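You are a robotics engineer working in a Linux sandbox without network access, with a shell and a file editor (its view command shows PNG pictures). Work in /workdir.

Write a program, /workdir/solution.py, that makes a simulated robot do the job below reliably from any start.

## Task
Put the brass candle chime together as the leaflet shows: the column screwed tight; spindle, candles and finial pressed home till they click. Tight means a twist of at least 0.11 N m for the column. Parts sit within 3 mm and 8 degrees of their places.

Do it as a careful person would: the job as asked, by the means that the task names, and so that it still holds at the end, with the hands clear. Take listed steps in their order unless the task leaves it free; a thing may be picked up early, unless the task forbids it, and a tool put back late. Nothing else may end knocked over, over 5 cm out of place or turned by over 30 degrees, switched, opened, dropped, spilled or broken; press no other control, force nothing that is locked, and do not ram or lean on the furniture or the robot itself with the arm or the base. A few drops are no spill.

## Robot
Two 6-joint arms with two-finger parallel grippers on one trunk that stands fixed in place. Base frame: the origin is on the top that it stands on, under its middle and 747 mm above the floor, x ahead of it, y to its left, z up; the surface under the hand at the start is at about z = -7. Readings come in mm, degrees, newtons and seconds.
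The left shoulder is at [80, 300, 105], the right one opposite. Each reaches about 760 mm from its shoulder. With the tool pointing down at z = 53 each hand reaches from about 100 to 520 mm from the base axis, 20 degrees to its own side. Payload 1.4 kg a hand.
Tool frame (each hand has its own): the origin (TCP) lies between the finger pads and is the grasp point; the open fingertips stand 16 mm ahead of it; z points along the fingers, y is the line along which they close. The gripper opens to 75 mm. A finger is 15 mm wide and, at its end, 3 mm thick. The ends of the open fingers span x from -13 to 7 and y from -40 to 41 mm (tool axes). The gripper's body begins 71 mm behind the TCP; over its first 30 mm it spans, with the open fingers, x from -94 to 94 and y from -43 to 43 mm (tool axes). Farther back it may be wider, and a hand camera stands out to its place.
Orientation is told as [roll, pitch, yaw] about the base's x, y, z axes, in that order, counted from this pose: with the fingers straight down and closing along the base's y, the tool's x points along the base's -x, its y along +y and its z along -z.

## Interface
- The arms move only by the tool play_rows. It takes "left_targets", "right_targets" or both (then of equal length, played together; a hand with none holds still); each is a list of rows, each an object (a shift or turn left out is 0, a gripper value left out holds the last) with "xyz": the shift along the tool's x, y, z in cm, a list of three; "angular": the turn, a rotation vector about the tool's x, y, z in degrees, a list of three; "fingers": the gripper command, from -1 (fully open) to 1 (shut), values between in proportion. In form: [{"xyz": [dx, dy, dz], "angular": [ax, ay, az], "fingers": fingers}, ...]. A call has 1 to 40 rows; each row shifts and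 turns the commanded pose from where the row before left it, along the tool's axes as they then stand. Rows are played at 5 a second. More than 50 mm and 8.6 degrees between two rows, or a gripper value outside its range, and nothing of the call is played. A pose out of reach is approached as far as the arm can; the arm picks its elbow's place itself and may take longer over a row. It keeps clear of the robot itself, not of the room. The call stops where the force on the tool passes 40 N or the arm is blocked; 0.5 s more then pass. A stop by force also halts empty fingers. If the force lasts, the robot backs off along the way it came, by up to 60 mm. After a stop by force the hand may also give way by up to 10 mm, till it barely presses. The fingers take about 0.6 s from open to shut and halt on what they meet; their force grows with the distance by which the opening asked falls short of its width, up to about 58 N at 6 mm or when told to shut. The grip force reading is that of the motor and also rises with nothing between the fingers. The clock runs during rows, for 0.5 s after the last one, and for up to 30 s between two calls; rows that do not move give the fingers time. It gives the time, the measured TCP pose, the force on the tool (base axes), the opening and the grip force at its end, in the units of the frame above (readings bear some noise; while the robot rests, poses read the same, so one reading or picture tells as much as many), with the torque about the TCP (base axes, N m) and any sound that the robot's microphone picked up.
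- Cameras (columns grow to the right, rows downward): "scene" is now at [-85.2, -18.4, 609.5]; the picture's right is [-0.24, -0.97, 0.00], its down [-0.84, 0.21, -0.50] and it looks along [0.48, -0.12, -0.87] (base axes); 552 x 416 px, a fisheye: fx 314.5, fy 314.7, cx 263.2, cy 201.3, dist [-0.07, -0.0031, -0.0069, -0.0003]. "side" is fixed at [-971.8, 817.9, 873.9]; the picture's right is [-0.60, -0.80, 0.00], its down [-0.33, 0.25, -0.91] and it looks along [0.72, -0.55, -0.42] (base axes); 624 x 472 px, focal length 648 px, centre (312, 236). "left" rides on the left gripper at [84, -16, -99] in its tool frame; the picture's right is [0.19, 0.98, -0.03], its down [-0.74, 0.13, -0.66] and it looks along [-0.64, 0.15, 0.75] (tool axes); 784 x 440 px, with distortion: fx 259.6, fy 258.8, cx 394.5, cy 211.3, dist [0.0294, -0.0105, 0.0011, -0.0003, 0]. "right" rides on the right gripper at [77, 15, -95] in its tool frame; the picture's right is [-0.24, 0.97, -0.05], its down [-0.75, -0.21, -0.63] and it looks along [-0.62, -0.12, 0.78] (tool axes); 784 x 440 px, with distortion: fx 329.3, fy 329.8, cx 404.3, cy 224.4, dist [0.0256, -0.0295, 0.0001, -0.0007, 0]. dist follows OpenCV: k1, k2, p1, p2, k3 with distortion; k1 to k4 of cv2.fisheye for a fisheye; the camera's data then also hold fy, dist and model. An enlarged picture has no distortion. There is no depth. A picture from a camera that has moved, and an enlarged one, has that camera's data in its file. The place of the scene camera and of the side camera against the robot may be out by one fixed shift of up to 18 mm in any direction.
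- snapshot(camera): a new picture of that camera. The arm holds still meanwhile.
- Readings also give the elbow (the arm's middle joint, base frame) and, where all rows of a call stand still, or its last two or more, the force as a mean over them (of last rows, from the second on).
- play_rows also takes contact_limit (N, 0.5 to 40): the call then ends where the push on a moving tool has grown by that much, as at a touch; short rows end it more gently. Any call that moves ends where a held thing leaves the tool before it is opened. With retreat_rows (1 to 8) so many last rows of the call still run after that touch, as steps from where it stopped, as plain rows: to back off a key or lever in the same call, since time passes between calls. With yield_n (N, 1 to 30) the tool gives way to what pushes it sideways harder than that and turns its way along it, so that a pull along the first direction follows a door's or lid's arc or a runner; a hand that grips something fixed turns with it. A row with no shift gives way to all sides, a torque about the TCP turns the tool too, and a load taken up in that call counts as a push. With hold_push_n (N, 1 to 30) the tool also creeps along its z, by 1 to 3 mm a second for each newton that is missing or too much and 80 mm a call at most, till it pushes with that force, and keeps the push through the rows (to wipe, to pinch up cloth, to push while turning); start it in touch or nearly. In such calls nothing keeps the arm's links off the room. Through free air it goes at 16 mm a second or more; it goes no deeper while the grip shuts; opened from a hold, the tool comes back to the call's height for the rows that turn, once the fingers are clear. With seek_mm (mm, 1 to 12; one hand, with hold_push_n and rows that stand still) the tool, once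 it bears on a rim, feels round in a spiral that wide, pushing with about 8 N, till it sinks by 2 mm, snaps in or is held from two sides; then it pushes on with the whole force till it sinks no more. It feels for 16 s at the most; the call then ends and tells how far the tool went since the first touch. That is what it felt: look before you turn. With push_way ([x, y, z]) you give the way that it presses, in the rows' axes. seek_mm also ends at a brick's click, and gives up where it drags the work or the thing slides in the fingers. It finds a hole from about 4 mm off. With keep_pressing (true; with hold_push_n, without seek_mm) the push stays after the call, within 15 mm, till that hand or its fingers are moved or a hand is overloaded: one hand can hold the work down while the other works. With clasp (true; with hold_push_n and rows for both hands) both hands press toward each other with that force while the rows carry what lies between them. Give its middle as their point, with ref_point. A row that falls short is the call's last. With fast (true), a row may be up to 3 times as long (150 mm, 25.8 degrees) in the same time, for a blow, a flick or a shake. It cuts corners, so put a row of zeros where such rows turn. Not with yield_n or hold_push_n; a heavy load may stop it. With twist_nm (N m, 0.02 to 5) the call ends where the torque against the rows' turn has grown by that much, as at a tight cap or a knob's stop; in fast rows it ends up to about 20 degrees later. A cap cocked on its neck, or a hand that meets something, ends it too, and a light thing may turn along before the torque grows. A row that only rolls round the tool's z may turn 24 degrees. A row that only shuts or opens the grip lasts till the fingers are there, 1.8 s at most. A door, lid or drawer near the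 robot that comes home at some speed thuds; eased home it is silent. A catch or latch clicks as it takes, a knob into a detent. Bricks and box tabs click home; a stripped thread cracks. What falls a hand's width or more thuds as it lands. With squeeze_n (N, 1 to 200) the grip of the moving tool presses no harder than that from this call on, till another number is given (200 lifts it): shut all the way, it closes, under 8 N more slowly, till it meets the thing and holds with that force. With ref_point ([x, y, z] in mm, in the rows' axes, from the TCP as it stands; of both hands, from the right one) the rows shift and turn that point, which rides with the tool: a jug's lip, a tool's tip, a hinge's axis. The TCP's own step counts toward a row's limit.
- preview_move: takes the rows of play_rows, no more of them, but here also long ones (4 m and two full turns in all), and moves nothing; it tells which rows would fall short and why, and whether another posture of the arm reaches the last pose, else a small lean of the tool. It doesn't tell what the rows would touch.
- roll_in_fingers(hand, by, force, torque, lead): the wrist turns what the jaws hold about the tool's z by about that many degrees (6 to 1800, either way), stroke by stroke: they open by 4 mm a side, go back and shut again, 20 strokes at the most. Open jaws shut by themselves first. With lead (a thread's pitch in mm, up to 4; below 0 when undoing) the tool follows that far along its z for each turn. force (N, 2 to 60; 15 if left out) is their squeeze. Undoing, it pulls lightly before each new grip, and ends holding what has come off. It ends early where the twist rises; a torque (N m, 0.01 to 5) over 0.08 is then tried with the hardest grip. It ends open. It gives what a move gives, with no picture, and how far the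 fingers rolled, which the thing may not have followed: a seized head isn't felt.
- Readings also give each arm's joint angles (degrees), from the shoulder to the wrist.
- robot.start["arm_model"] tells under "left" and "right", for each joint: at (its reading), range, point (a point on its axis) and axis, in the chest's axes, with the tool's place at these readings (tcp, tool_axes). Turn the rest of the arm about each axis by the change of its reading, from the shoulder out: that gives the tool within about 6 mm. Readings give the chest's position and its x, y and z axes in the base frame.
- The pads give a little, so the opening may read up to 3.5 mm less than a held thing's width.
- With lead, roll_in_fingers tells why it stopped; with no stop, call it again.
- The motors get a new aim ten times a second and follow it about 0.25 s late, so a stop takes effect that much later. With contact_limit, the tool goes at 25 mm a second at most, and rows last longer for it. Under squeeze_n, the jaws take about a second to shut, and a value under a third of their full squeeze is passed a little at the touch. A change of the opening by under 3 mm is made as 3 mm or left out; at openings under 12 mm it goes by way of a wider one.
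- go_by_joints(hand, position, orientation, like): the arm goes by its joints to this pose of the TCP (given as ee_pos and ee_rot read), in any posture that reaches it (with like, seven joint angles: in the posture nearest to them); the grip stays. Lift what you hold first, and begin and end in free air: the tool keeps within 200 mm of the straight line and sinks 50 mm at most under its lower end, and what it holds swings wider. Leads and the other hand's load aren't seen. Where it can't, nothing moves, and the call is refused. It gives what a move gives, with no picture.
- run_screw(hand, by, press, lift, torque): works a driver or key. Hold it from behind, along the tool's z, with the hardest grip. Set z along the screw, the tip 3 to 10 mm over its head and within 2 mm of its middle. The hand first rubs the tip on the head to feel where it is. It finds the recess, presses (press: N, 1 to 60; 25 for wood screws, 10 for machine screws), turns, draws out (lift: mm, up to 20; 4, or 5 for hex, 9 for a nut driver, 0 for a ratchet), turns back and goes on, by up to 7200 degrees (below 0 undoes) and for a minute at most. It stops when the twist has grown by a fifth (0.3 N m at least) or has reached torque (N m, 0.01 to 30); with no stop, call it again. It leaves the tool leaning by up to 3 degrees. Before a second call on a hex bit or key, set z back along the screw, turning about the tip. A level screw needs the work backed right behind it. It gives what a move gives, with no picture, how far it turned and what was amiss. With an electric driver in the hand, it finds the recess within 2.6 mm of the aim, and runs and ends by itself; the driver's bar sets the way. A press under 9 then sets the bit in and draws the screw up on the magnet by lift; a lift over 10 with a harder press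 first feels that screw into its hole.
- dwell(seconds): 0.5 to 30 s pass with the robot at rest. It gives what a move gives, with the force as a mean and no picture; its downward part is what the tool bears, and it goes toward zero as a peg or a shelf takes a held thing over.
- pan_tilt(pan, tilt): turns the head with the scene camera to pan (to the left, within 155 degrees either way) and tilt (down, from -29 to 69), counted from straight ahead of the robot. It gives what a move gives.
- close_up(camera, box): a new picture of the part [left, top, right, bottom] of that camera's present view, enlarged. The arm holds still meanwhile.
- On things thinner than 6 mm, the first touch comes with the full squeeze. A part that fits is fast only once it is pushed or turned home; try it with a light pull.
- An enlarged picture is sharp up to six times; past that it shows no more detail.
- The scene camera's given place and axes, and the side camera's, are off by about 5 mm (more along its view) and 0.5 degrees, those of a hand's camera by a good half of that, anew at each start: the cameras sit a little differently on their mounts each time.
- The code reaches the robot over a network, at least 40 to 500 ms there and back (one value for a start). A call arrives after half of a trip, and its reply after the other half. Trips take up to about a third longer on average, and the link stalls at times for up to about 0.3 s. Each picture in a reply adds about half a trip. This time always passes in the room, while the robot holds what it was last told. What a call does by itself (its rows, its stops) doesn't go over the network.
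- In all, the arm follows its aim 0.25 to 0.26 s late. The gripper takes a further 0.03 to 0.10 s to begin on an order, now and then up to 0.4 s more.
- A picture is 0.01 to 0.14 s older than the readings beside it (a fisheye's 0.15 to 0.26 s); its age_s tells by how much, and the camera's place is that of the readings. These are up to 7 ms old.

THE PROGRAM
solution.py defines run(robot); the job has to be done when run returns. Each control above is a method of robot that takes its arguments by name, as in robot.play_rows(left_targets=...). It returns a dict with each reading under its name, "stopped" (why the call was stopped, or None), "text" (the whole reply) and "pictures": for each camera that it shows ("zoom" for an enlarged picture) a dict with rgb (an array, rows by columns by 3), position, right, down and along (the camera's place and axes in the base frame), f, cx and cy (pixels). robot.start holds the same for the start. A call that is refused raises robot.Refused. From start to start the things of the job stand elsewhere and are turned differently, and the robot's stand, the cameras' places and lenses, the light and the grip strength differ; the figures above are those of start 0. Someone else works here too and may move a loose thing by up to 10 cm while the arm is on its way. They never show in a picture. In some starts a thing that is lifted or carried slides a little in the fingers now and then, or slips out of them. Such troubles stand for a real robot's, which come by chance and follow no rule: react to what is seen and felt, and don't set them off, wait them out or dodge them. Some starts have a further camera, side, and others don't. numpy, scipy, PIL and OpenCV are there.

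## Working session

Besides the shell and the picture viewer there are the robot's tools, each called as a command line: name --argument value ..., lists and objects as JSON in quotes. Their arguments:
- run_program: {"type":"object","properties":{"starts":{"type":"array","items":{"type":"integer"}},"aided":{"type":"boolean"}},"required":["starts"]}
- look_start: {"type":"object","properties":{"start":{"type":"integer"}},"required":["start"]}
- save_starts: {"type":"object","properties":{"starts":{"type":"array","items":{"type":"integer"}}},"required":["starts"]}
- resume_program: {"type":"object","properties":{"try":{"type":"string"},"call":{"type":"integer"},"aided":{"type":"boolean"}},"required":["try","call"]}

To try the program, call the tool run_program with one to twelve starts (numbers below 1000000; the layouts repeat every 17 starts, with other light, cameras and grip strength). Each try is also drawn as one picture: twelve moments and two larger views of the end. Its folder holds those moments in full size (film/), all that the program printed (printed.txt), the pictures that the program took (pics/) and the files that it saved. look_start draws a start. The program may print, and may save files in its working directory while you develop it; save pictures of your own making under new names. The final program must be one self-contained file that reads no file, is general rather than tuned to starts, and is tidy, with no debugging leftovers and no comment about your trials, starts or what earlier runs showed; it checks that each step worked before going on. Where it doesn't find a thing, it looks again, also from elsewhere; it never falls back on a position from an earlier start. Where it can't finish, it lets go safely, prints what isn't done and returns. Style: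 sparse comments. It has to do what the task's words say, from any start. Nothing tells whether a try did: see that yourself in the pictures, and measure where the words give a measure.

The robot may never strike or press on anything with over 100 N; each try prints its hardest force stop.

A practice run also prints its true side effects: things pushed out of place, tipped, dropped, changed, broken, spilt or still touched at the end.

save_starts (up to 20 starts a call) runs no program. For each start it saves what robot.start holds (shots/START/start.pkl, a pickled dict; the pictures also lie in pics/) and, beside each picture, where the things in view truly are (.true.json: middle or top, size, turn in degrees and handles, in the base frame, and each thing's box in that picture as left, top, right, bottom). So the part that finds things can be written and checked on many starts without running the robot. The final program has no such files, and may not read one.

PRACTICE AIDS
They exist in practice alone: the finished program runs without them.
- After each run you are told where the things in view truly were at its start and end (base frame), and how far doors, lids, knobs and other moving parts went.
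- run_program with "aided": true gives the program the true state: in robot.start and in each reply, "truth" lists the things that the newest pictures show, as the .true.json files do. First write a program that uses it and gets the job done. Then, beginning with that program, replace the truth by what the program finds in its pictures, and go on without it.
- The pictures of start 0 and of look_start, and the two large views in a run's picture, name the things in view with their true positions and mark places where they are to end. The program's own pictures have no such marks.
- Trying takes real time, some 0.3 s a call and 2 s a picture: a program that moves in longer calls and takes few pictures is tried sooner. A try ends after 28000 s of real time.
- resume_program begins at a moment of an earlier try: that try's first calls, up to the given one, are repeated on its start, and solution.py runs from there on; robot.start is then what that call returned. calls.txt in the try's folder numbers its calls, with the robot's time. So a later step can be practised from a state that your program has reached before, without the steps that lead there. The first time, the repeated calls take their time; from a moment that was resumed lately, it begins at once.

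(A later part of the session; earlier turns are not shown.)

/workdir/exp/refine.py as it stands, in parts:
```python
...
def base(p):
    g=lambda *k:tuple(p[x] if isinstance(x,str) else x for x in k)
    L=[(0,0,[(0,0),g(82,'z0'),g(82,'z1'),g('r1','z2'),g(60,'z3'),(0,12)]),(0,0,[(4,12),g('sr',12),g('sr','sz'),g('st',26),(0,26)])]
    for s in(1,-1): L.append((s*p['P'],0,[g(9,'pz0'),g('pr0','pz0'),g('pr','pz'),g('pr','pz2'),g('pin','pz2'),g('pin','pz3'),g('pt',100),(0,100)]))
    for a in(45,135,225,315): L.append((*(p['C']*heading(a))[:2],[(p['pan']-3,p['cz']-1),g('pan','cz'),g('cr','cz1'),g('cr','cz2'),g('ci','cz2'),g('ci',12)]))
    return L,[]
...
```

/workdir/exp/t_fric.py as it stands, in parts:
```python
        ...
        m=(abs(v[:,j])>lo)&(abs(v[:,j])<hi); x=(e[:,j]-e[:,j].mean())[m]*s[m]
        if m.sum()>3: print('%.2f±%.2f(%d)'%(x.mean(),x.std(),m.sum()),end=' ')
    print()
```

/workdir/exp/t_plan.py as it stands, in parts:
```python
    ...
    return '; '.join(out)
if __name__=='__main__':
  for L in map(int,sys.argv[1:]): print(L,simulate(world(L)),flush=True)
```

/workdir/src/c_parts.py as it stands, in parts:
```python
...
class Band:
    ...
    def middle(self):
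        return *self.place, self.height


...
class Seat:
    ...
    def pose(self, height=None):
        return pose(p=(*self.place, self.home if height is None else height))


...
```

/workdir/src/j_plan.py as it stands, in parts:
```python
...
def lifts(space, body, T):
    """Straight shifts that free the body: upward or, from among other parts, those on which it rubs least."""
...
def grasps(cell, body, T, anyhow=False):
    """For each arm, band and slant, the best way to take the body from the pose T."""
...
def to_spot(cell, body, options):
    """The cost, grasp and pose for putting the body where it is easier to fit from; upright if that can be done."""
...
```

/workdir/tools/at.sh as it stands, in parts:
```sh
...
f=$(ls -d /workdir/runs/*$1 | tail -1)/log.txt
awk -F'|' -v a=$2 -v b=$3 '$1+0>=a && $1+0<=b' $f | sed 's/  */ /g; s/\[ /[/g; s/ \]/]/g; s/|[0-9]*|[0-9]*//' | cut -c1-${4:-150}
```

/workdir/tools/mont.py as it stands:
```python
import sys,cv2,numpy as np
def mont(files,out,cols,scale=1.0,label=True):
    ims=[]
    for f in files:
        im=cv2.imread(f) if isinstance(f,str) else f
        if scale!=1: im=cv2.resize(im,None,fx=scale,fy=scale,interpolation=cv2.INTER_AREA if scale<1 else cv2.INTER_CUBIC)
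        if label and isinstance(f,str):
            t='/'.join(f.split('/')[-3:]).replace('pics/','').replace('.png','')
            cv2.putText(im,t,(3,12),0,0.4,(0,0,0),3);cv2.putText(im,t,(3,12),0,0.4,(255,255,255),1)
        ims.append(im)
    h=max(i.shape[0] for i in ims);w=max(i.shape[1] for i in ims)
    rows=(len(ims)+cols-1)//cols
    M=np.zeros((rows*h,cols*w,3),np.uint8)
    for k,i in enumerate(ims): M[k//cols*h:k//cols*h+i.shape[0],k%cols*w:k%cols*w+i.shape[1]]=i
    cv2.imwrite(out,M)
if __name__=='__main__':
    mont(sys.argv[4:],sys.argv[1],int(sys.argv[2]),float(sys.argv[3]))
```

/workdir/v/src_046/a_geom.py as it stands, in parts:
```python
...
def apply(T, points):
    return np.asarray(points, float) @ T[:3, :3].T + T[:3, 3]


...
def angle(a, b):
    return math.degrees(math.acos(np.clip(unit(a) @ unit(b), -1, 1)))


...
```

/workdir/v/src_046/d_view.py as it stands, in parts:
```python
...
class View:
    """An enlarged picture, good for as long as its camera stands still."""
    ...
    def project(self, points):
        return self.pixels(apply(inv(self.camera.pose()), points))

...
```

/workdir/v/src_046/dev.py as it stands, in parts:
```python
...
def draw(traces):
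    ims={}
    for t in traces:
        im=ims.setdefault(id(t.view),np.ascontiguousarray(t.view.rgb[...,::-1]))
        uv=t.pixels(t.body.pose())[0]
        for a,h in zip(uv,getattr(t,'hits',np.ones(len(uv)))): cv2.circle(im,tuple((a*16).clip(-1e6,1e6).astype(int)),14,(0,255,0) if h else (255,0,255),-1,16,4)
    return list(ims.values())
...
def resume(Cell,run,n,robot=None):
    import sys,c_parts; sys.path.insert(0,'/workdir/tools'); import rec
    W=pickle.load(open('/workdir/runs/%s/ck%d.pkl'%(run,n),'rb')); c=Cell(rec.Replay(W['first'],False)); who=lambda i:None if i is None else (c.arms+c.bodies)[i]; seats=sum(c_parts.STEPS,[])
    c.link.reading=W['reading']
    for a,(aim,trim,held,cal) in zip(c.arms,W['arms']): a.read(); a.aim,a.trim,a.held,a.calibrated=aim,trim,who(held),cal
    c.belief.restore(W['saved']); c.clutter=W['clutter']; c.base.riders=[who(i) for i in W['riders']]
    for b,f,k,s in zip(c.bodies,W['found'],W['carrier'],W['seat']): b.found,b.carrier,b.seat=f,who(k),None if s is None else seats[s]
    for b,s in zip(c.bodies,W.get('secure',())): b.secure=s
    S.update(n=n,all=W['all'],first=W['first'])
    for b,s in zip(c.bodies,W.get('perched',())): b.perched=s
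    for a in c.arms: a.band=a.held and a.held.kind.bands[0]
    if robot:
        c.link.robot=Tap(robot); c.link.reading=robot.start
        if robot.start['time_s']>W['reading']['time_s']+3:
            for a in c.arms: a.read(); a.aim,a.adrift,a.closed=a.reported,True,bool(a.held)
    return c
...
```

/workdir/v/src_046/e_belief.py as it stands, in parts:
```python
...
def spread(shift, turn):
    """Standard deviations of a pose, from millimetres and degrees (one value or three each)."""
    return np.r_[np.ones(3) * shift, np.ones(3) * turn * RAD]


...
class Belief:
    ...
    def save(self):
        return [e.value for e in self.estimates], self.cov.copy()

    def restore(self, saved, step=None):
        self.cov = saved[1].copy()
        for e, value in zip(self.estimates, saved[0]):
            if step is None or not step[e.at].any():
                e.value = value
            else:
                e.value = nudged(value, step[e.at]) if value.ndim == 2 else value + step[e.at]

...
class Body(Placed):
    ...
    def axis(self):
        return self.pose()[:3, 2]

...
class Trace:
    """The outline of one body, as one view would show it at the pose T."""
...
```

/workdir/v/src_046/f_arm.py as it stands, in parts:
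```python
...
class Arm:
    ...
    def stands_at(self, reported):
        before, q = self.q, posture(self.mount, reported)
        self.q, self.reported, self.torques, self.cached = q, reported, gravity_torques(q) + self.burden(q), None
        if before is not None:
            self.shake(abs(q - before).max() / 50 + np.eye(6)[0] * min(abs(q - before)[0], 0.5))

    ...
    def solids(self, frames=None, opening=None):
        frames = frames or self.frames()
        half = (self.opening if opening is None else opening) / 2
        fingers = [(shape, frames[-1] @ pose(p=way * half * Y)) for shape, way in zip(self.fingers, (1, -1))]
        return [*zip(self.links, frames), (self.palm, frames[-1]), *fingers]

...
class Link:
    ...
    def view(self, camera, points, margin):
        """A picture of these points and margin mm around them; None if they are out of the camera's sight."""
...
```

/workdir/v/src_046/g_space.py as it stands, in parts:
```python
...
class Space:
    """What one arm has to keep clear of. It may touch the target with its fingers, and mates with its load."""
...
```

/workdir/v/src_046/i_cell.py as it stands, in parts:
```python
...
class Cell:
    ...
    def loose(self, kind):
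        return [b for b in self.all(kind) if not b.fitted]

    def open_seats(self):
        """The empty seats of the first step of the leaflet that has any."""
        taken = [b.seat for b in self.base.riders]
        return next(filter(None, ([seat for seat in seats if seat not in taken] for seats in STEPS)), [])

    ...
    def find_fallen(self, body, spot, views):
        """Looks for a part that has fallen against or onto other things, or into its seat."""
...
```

View /workdir/runs/046_start56/film.png

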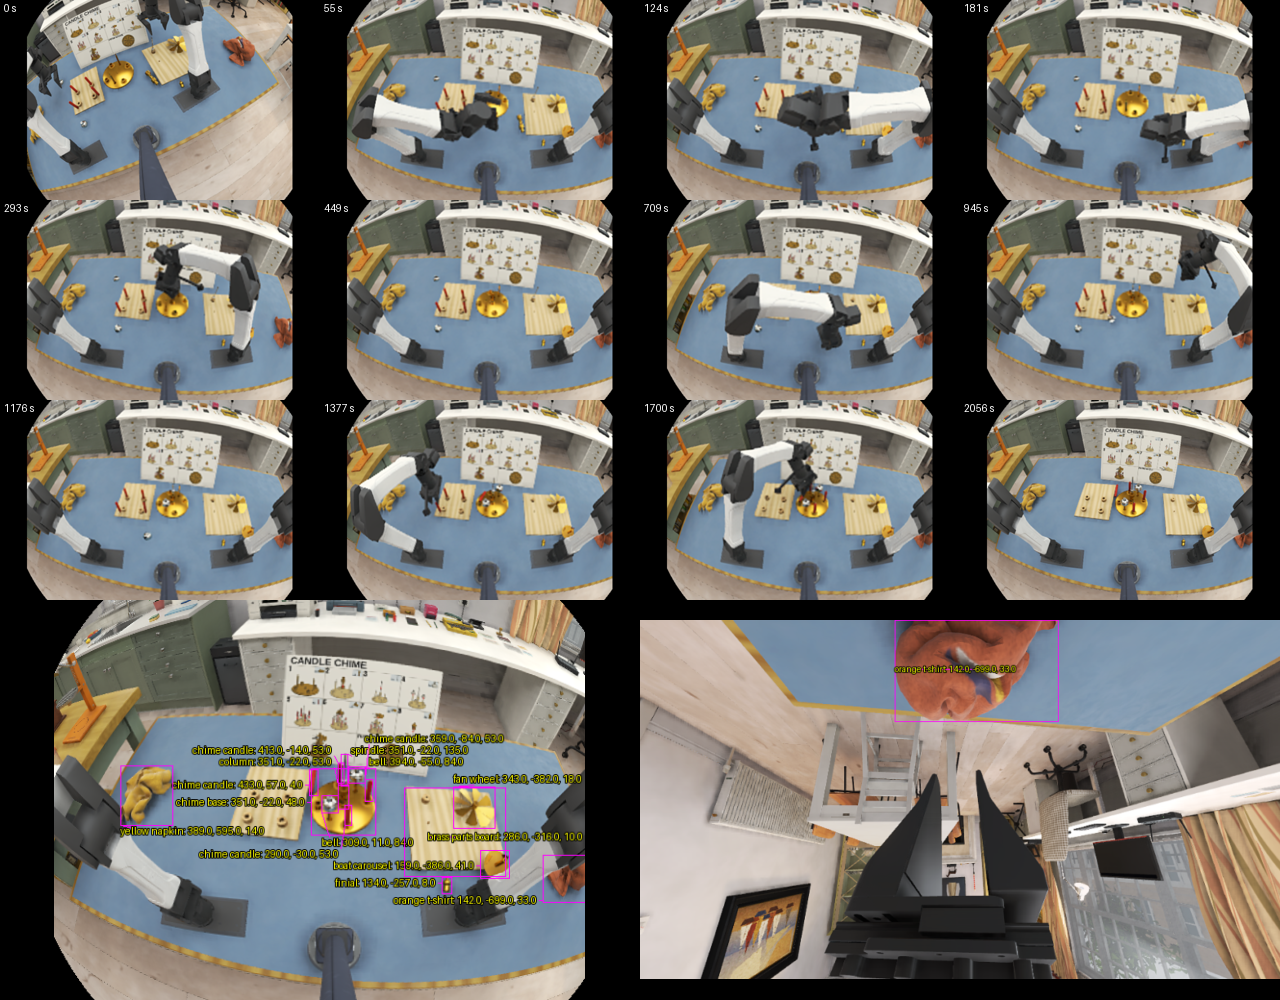

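```bash
cd /workdir && ls v/scenes; cat > exp/t_stuck.py <<'E'
import sys; sys.path[:0]=['/workdir/src','/workdir/tools']
from m_main import *; import time
dev.S.update(out='/tmp',echo=False)
for a in sys.argv[1:]:
    run,n=a.split('@'); c=dev.resume(Cell,run,int(n)); seats=c.open_seats()
    b=min(c.loose(seats[0].kind),key=lambda b:norm(b.middle()-c.base.middle())); B=inv(c.base.pose()); t0=time.process_time()
    G=list(grasps(c,b,b.pose(),anyhow=True))
    print(a,b.kind.name,b.middle(),'on base',apply(B,b.middle()),B[:3,:3]@b.axis(),b.perched,dev.off(b),'lifts',[l.round() for l in lifts(Space(c,c.arms[0],b,alone=True),b,b.pose())])
    print('   grasps',[(g.arm.side[0],g.slant,g.band.height,round(g.cost)) for g in G][:12]); p=to_spot(c,b,G); print('   spot',p[0],p[1] and (p[1].slant,p[2][:3,3],p[2][:3,2]),'%.0fs'%(time.process_time()-t0))
E
cd exp; grep -h "CHECKPOINT next" ../runs/046_start56/log.txt | cut -d'|' -f1 | tr '\n' ' '; grep -h "CHECKPOINT next" ../runs/046_start52/log.txt | cut -d'|' -f1 | tr '\n' ' '; echo; python3 t_stuck.py 046_start56@815 046_start56@883 046_start56@934 046_start52@690 046_start55@848
```

```text
045_start49_0078_col.pkl
046_start51_0088_col.pkl
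046_start51_0414_bel.pkl
046_start51_0717_car.pkl
046_start51_0825_fin.pkl
046_start52_0288_spi.pkl
046_start52_0358_bel.pkl
046_start52_0471_can.pkl
046_start52_0879_fin.pkl
046_start52_0963_fin.pkl
046_start52_0972_fin.pkl
046_start53_0601_car.pkl
046_start53_0667_fan.pkl
046_start53_0755_fin.pkl
046_start54_0094_col.pkl
046_start54_0484_can.pkl
046_start54_0844_fan.pkl
046_start55_0314_bel.pkl
046_start55_0343_bel.pkl
046_start55_0691_car.pkl
046_start55_0840_fin.pkl
046_start56_0282_spi.pkl
046_start56_0458_bel.pkl
046_start56_0655_can.pkl
046_start56_0837_can.pkl
046_start56_0922_can.pkl
046_start56_0939_can.pkl
046_start57_0367_spi.pkl
60 246 332 366 425 469 514 547 578 623 665 713 767 815 883 896 934 948 59 254 327 392 439 478 517 595 643 690 701 748 791 845 972 
046_start56@815 candle [380.84  20.54  23.16] on base [  1.75 -57.98  25.19] [-0.93 -0.29 -0.23] True off [ 3.8 -1.5 -0.8] tilt 104/104 lifts [array([ 0.,  0., 35.]), array([11.,  3., 33.]), array([ 8.,  8., 33.]), array([ 3., 11., 33.])]
   grasps [('l', 100, 40, 6), ('l', 100, 12, 5), ('l', 112, 65, 10), ('l', 112, 40, 5), ('l', 112, 12, 3), ('l', 124, 65, 11), ('l', 124, 40, 4), ('r', 124, 40, 8), ('l', 124, 12, 5), ('r', 124, 12, 8), ('l', 140, 65, 7), ('r', 140, 65, 7)]
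   spot inf None 39s
046_start56@883 candle [368.42  15.86  17.35] on base [  9.36 -46.68  19.47] [-0.93  0.36  0.04] False off [ 1.4 -4.1  1.3] tilt 88/90 lifts [array([ 6., 22., 27.]), array([20., 20., 35.]), array([ 8., 30., 16.]), array([22., 22., 16.])]
   grasps []
   spot inf None 53s
046_start56@934 candle [435.64  55.93   4.02] on base [ -18.73 -113.43    6.13] [-0.85 -0.53  0.  ] True off [ 2.6 -1.1  0. ] tilt 90/90 lifts [array([ 0.,  0., 35.])]
   grasps []
   spot inf None 0s
046_start52@690 candle [490.95  98.24  12.36] on base [ 110.2  -136.32   16.06] [0.97 0.13 0.19] True off [ 91.   68.2 -37.6] tilt 79/0 lifts [array([ 0.,  0., 35.])]
   grasps []
   spot inf None 5s
046_start55@848 finial [ 465.58 -138.54    7.23] on base [  35.19 -189.68   10.4 ] [-0.33  0.85 -0.41] False off [-0.4 -1.5  0.2] tilt 114/114 lifts [array([ 0.,  0., 35.])]
   grasps []
   spot inf None 1s
```

```bash
cd /workdir && for d in runs/046_*; do grep -h " fallen \|CHECKPOINT scene\|identify.*off\|dropped" $d/log.txt | awk -F'|' '$1>64' | sed 's/|[0-9]*|[0-9]*//; s/  */ /g; s/\[ /[/g; s/#[0-9]* //' | awk -v d=${d: -2} '/scene/{printf "\n%s@%s ",d,$1; next} /fallen/{$1="";$2=""; printf "%s",$0; next} /identify/{ if ($1!=p) printf " ID@%s:%s",$1,$3; p=$1}'; done | cut -c1-230
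```

```text
51@88   s/colu:0.60(253,0.97)  l/colu:0.58(184,0.71)  r/colu:0.54(260,1.00) 0.38 off [-1.9 0.5 -0.9] tilt 88/88 ID@102:s/cand:0.91(139,0.80) ID@103:s/cand:0.90(136,0.80) ID@104:s/cand:0.92(130,0.79) ID@132:s/colu:0.80(260,1.00) ID
51@414   s/bell:0.89(191,1.00)  l/bell:0.80(200,1.00)  r/bell:0.80(187,0.93) 0.41 off [-1.6 1. -0.6] tilt 0/0
51@717   s/carol:0.75(251,0.97)  l/carol:0.47(176,0.68)  r/carol:0.70(255,0.98) 0.39 off [-1.3 0.4 0.1] tilt 0/0
51@825   s/fini:0.82(164,1.00)  l/fini:0.53(135,0.77)  r/fini:0.79(178,1.00) 0.49 off [-0.9 0.9 0.6] tilt 0/0
52@288   s/spin:0.85(174,0.90)  l/spin:0.55(173,0.86)  r/spin:0.81(173,0.87) 0.49 off [0.4 -1.2 0.3] tilt 0/0
52@358   s/bell:0.84(201,1.00)  l/bell:0.73(204,1.00)  r/bell:0.87(119,0.60) 0.43 off [0.6 -1.3 -0.2] tilt 0/0
52@471   l/cand:0.83(64,0.39)  r/cand:0.79(43,0.27) 0.52 off [177.2 74.3 -38.8] tilt 80/0 ID@701:s/cand:0.93(162,1.00)
52@879   s/fini:0.59(69,0.38)  l/fini:0.50(79,0.44)  r/fini:0.43(72,0.42) 0.31 off [147.6 90. -142.6] tilt 99/98 ID@886:s/fini:0.51(102,1.00) ID@929:l/fini:0.55(104,1.00) ID@951:r/fini:0.49(109,0.74) ID@954:r/fini:0.42(180,1.00) I
52@963   s/fini:0.37(179,1.00)  l/fini:0.22(159,0.90)  r/fini:0.42(169,0.94) 0.31 off [43.2 -96.9 25.3] tilt 12/98
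52@972   s/fini:0.59(179,0.99)  l/fini:0.70(130,0.81)  r/fini:0.13(50,0.30) 0.37 off [0.8 -1. 0.5] tilt 98/98
53@601   s/carol:0.73(255,0.98)  l/carol:0.61(210,0.81)  r/carol:0.79(229,0.88) 0.44 off [-1. 0.5 0.6] tilt 0/0
53@667   s/fan e:0.78(248,0.96)  l/fan e:0.78(158,0.61)  r/fan e:0.49(194,0.75) 0.43 off [-0.9 0.9 0.5] tilt 49/49
53@755   s/fini:0.25(21,0.12)  l/fini:0.60(181,1.00)  r/fini:0.71(181,1.00) 0.47 off [-1. -0.1 0.5] tilt 83/84
54@94   s/colu:0.72(253,0.97)  l/colu:0.69(259,1.00)  r/colu:0.57(250,0.96) 0.48 off [0. -2. -0.2] tilt 89/88
54@484   s/cand:0.83(133,0.87)  l/cand:0.88(119,0.73)  r/cand:0.75(52,0.32) 0.57 off [7.1 -3.9 1.6] tilt 79/101 ID@693:r/cand:0.97(142,1.00)
54@844   s/fan e:0.34(142,0.48)  l/fan e:0.22(125,0.48)  r/fan e:0.41(148,0.57) 0.25 off [60.1 -371.6 16.4] tilt 153/0 ID@852:s/fan
55@314   s/bell:0.26(166,0.82)  l/bell:0.42(183,0.92)  r/bell:0.17(173,0.86) 0.31 off [5.1 -82.2 105.6] tilt 81/0 ID@323:s/bell:0.77(150,0.75)
55@343   s/bell:0.48(98,0.49)  l/bell:0.36(99,0.75)  r/bell:0.11(189,1.00) 0.28 off [102.8 -174.8 139.4] tilt 105/77 ID@352:s/fini:0.83(181,1.00) ID@353:s/bell:0.77(156,0.78)
55@691   s/carol:0.74(252,0.97)  l/carol:0.74(245,0.94)  r/carol:0.74(253,0.97) 0.53 off [-0.8 -0.1 -0.1] tilt 0/0 ID@700:s/fan
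55@840   s/fini:0.60(99,1.00)  l/fini:0.29(179,1.00)  r/fini:0.21(113,0.62) 0.30 off [-132.3 132.4 9.2] tilt 28/114 ID@848:s/fini:0.66(126,0.71) ID@860:r/fini:0.86(137,0.77) ID@246:s/cand:0.86(134,0.81)
56@282   s/spin:0.97(39,0.20)  l/spin:0.22(205,1.00)  r/spin:0.25(63,0.32) 0.36 off [30.6 236.7 179.7] tilt 92/101 ID@290:s/spin:0.56(165,0.77) ID@291:s/spin:0.58(186,0.87) ID@295:r/spin:0.48(198,1.00) ID@332:r/spin:0.61(157,0.80)
56@458   s/bell:0.59(202,1.00)  l/bell:0.62(202,1.00)  r/bell:0.55(199,1.00) 0.46 off [-0.4 -0.3 -0.6] tilt 98/98 ID@578:s/bell:0.78(202,1.00)
56@655   s/cand:0.82(158,1.00)  l/cand:0.81(155,1.00)  r/cand:0.53(70,0.43) 0.51 off [2.9 -1.7 -0.9] tilt 104/104
56@837   s/cand:0.45(162,1.00)  l/cand:0.37(163,1.00)  r/cand:0.14(158,1.00) 0.38 off [-2.3 4.2 -0.8] tilt 90/90 ID@850:s/base:0.78(163,0.63) ID@883:r/cand:0.97(98,0.60)
56@922   s/cand:0.95(156,1.00)  l/cand:0.86(154,1.00)  r/cand:0.43(155,1.00) 0.55 off [2.6 -1.1 0. ] tilt 90/90 ID@934:s/base:0.86(161,0.62)
56@939   s/cand:0.15(142,0.92)  l/cand:0.69(68,0.41)  r/cand:0.93(58,0.40) 0.44 off [23. -22. 139.9] tilt 84/0 ID@948:s/cand:0.96(157,1.00) ID@294:s/parto:0.89(260,1.00) ID@295:s/fan ID@296:s/fini:0.84(191,1.00) ID@309:r/spin:0.69
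57@367   s/spin:0.53(195,1.00)  r/spin:0.30(194,1.00) 0.43 off [-19.7 263. 747.7] tilt 67/93 ID@383:r/spin:0.59(73,0.38) ID@395:r/spin:0.81(64,0.30) ID@397:r/spin:0.81(83,0.42) ID@434:r/spin:0.72(129,0.66) ID@437:r/spin:0.86(102,0
```

```bash
cd /workdir && cat > exp/t_scene.py <<'E'
import sys; sys.path[:0]=['/workdir/src','/workdir/tools']
from m_main import *; import time,glob,pickle,re,os
dev.S.update(out='/tmp',echo=False,offline=True)
def load(f):
    s=pickle.load(open(f,'rb')); c=dev.resume(Cell,s['run'],s['n'])
    for a,r in zip(c.arms,s['reported']): sv=c.belief.save(); a.stands_at(r); c.belief.restore(sv)
    cams={'scene':c.head,'left':c.arms[0].camera,'right':c.arms[1].camera}
    views=[View(cams[n],cv2.imdecode(p,1),f,ce) for n,p,f,ce in s['views']]
    c.look=lambda cam,*b: next(v for v in views if v.camera is cam)
    c.link.view=lambda cam,*b: next(v for v in views if v.camera is cam)
    later=[int(l.split('|')[0]) for l in open('/workdir/runs/%s/log.txt'%s['run']) if 'CHECKPOINT next' in l and int(l.split('|')[0])>=s['n']]
    ref=later and dev.resume(Cell,s['run'],later[0]).bodies[s['body']].pose()
    b=c.bodies[s['body']]
    if b.fitted: c.base.riders.remove(b); b.put(b.pose(),spread(9,9))
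    b.found=False
    return c,b,views,s['spot'],ref
if __name__=='__main__':
  for pat in sys.argv[1:]:
    for f in sorted(glob.glob('/workdir/v/scenes/*%s*'%pat)):
        c,b,views,spot,ref=load(f); shown=[]; t0=time.process_time()
        def show(tr,tag,*m):
            if tag=='fallen': shown.append(' '.join('%.2f(%d)'%(t.support,len(t)) for t in tr)+' s%.2f d%.0f a%.0f'%(m[0],norm(b.middle()-apply(ref,b.shape.middle)),angle(b.axis(),ref[:3,2]))); [cv2.imwrite('/tmp/sc_%s_%s.jpg'%(os.path.basename(f)[9:16],t.view.camera.name[0]),dev.draw([t])[0]) for t in tr]
        dev.show=show; c.find_fallen(b,spot,views)
        print(os.path.basename(f)[9:-4],'FOUND' if b.found else '-----','seat'*b.fitted,(apply(ref,b.shape.middle)-spot).round(),' | '.join(shown),'%.0fs'%(time.process_time()-t0),flush=True)
E
cat > tools/scenes.sh <<'E'
cd /workdir/exp; A=""; B=""; i=0; for s in $(for p in "${@:-_}"; do ls /workdir/v/scenes | grep "$p"; done); do if ((i++%2)); then A="$A $s"; else B="$B $s"; fi; done
timeout 570 python3 t_scene.py $A > /tmp/a.txt 2>&1 & timeout 570 python3 t_scene.py $B > /tmp/b.txt 2>&1; wait; sort /tmp/a.txt /tmp/b.txt | sed 's/  */ /g; s/\[ /[/g; s/\. / /g' | cut -c1-200
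E
rm v/scenes/045_start49*; bash tools/scenes.sh 52_0879 52_0963 54_0484 54_0844 55_03 55_0840 56_0282 56_0837 56_0939
```

```text
 ~~~~~~~~~~~~~^^^^^^^^^^^^^^
 ~~~~~~~~~~~~~~~^^^^^^^^^^^^^^^^^^^^^^^^^^^^^^^^^^^^^^^
 J = np.vstack([t.body.twist() - t.view.camera.twist() for t in traces])
 dev.show=show; c.find_fallen(b,spot,views)
 fit(self.belief, seen, {body: T})
 improve(1, 1e4)
 return _nx.concatenate(arrs, 0, dtype=dtype, casting=casting)
 ~~~^^^^^^^^^^^^^^^^^^^^^^^^^^^^^^
 ~~~~~~~^^^^^^^^
 File "/workdir/exp/t_scene.py", line 23, in <module>
 File "/workdir/src/e_belief.py", line 216, in improve
 File "/workdir/src/e_belief.py", line 230, in fit
 File "/workdir/src/i_cell.py", line 267, in find_fallen
52_0963_fin ----- [-11 34 167.] 6s
54_0844_fan ----- [68 236 20.] 18s
55_0343_bel ----- [-24 55 34.] 0.47(113) 0.41(108) 0.17(202) s0.29 d243 a85 7s
56_0282_spi ----- [31 -101 14.] 0.37(191) 0.09(216) 0.44(86) s0.31 d146 a82 6s
56_0939_can ----- [84 78 6.] 0.20(137) 0.76(63) 0.91(47) s0.45 d256 a67 7s
Traceback (most recent call last):
ValueError: need at least one array to concatenate
```

```bash
cd /workdir && cat > exp/t_scene2.py <<'E'
from t_scene import *
ims=[]
for pat in sys.argv[1:]:
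    f=glob.glob('/workdir/v/scenes/*%s*'%pat)[0]; c,b,views,spot,ref=load(f)
    for k,v in enumerate(views):
        im=np.ascontiguousarray(v.rgb[...,::-1]); t=Trace(v,b,ref,c.solids([b],c.arms*bool(v.camera.carrier)))
        uv=v.project(apply(ref,b.shape.middle)); cv2.circle(im,tuple(uv.astype(int)),int(b.shape.radius*t.scale*1.15),(255,0,255),1)
        cv2.imwrite('/tmp/v_%s_%d.png'%(pat,k),im); ims.append('/tmp/v_%s_%d.png'%(pat,k))
print(' '.join(ims))
E
cd exp; python3 ../tools/mont.py ../v/m.jpg 3 0.8 $(python3 t_scene2.py 52_0879 55_0343 56_0282 56_0837)
```

```text
(no output)
```

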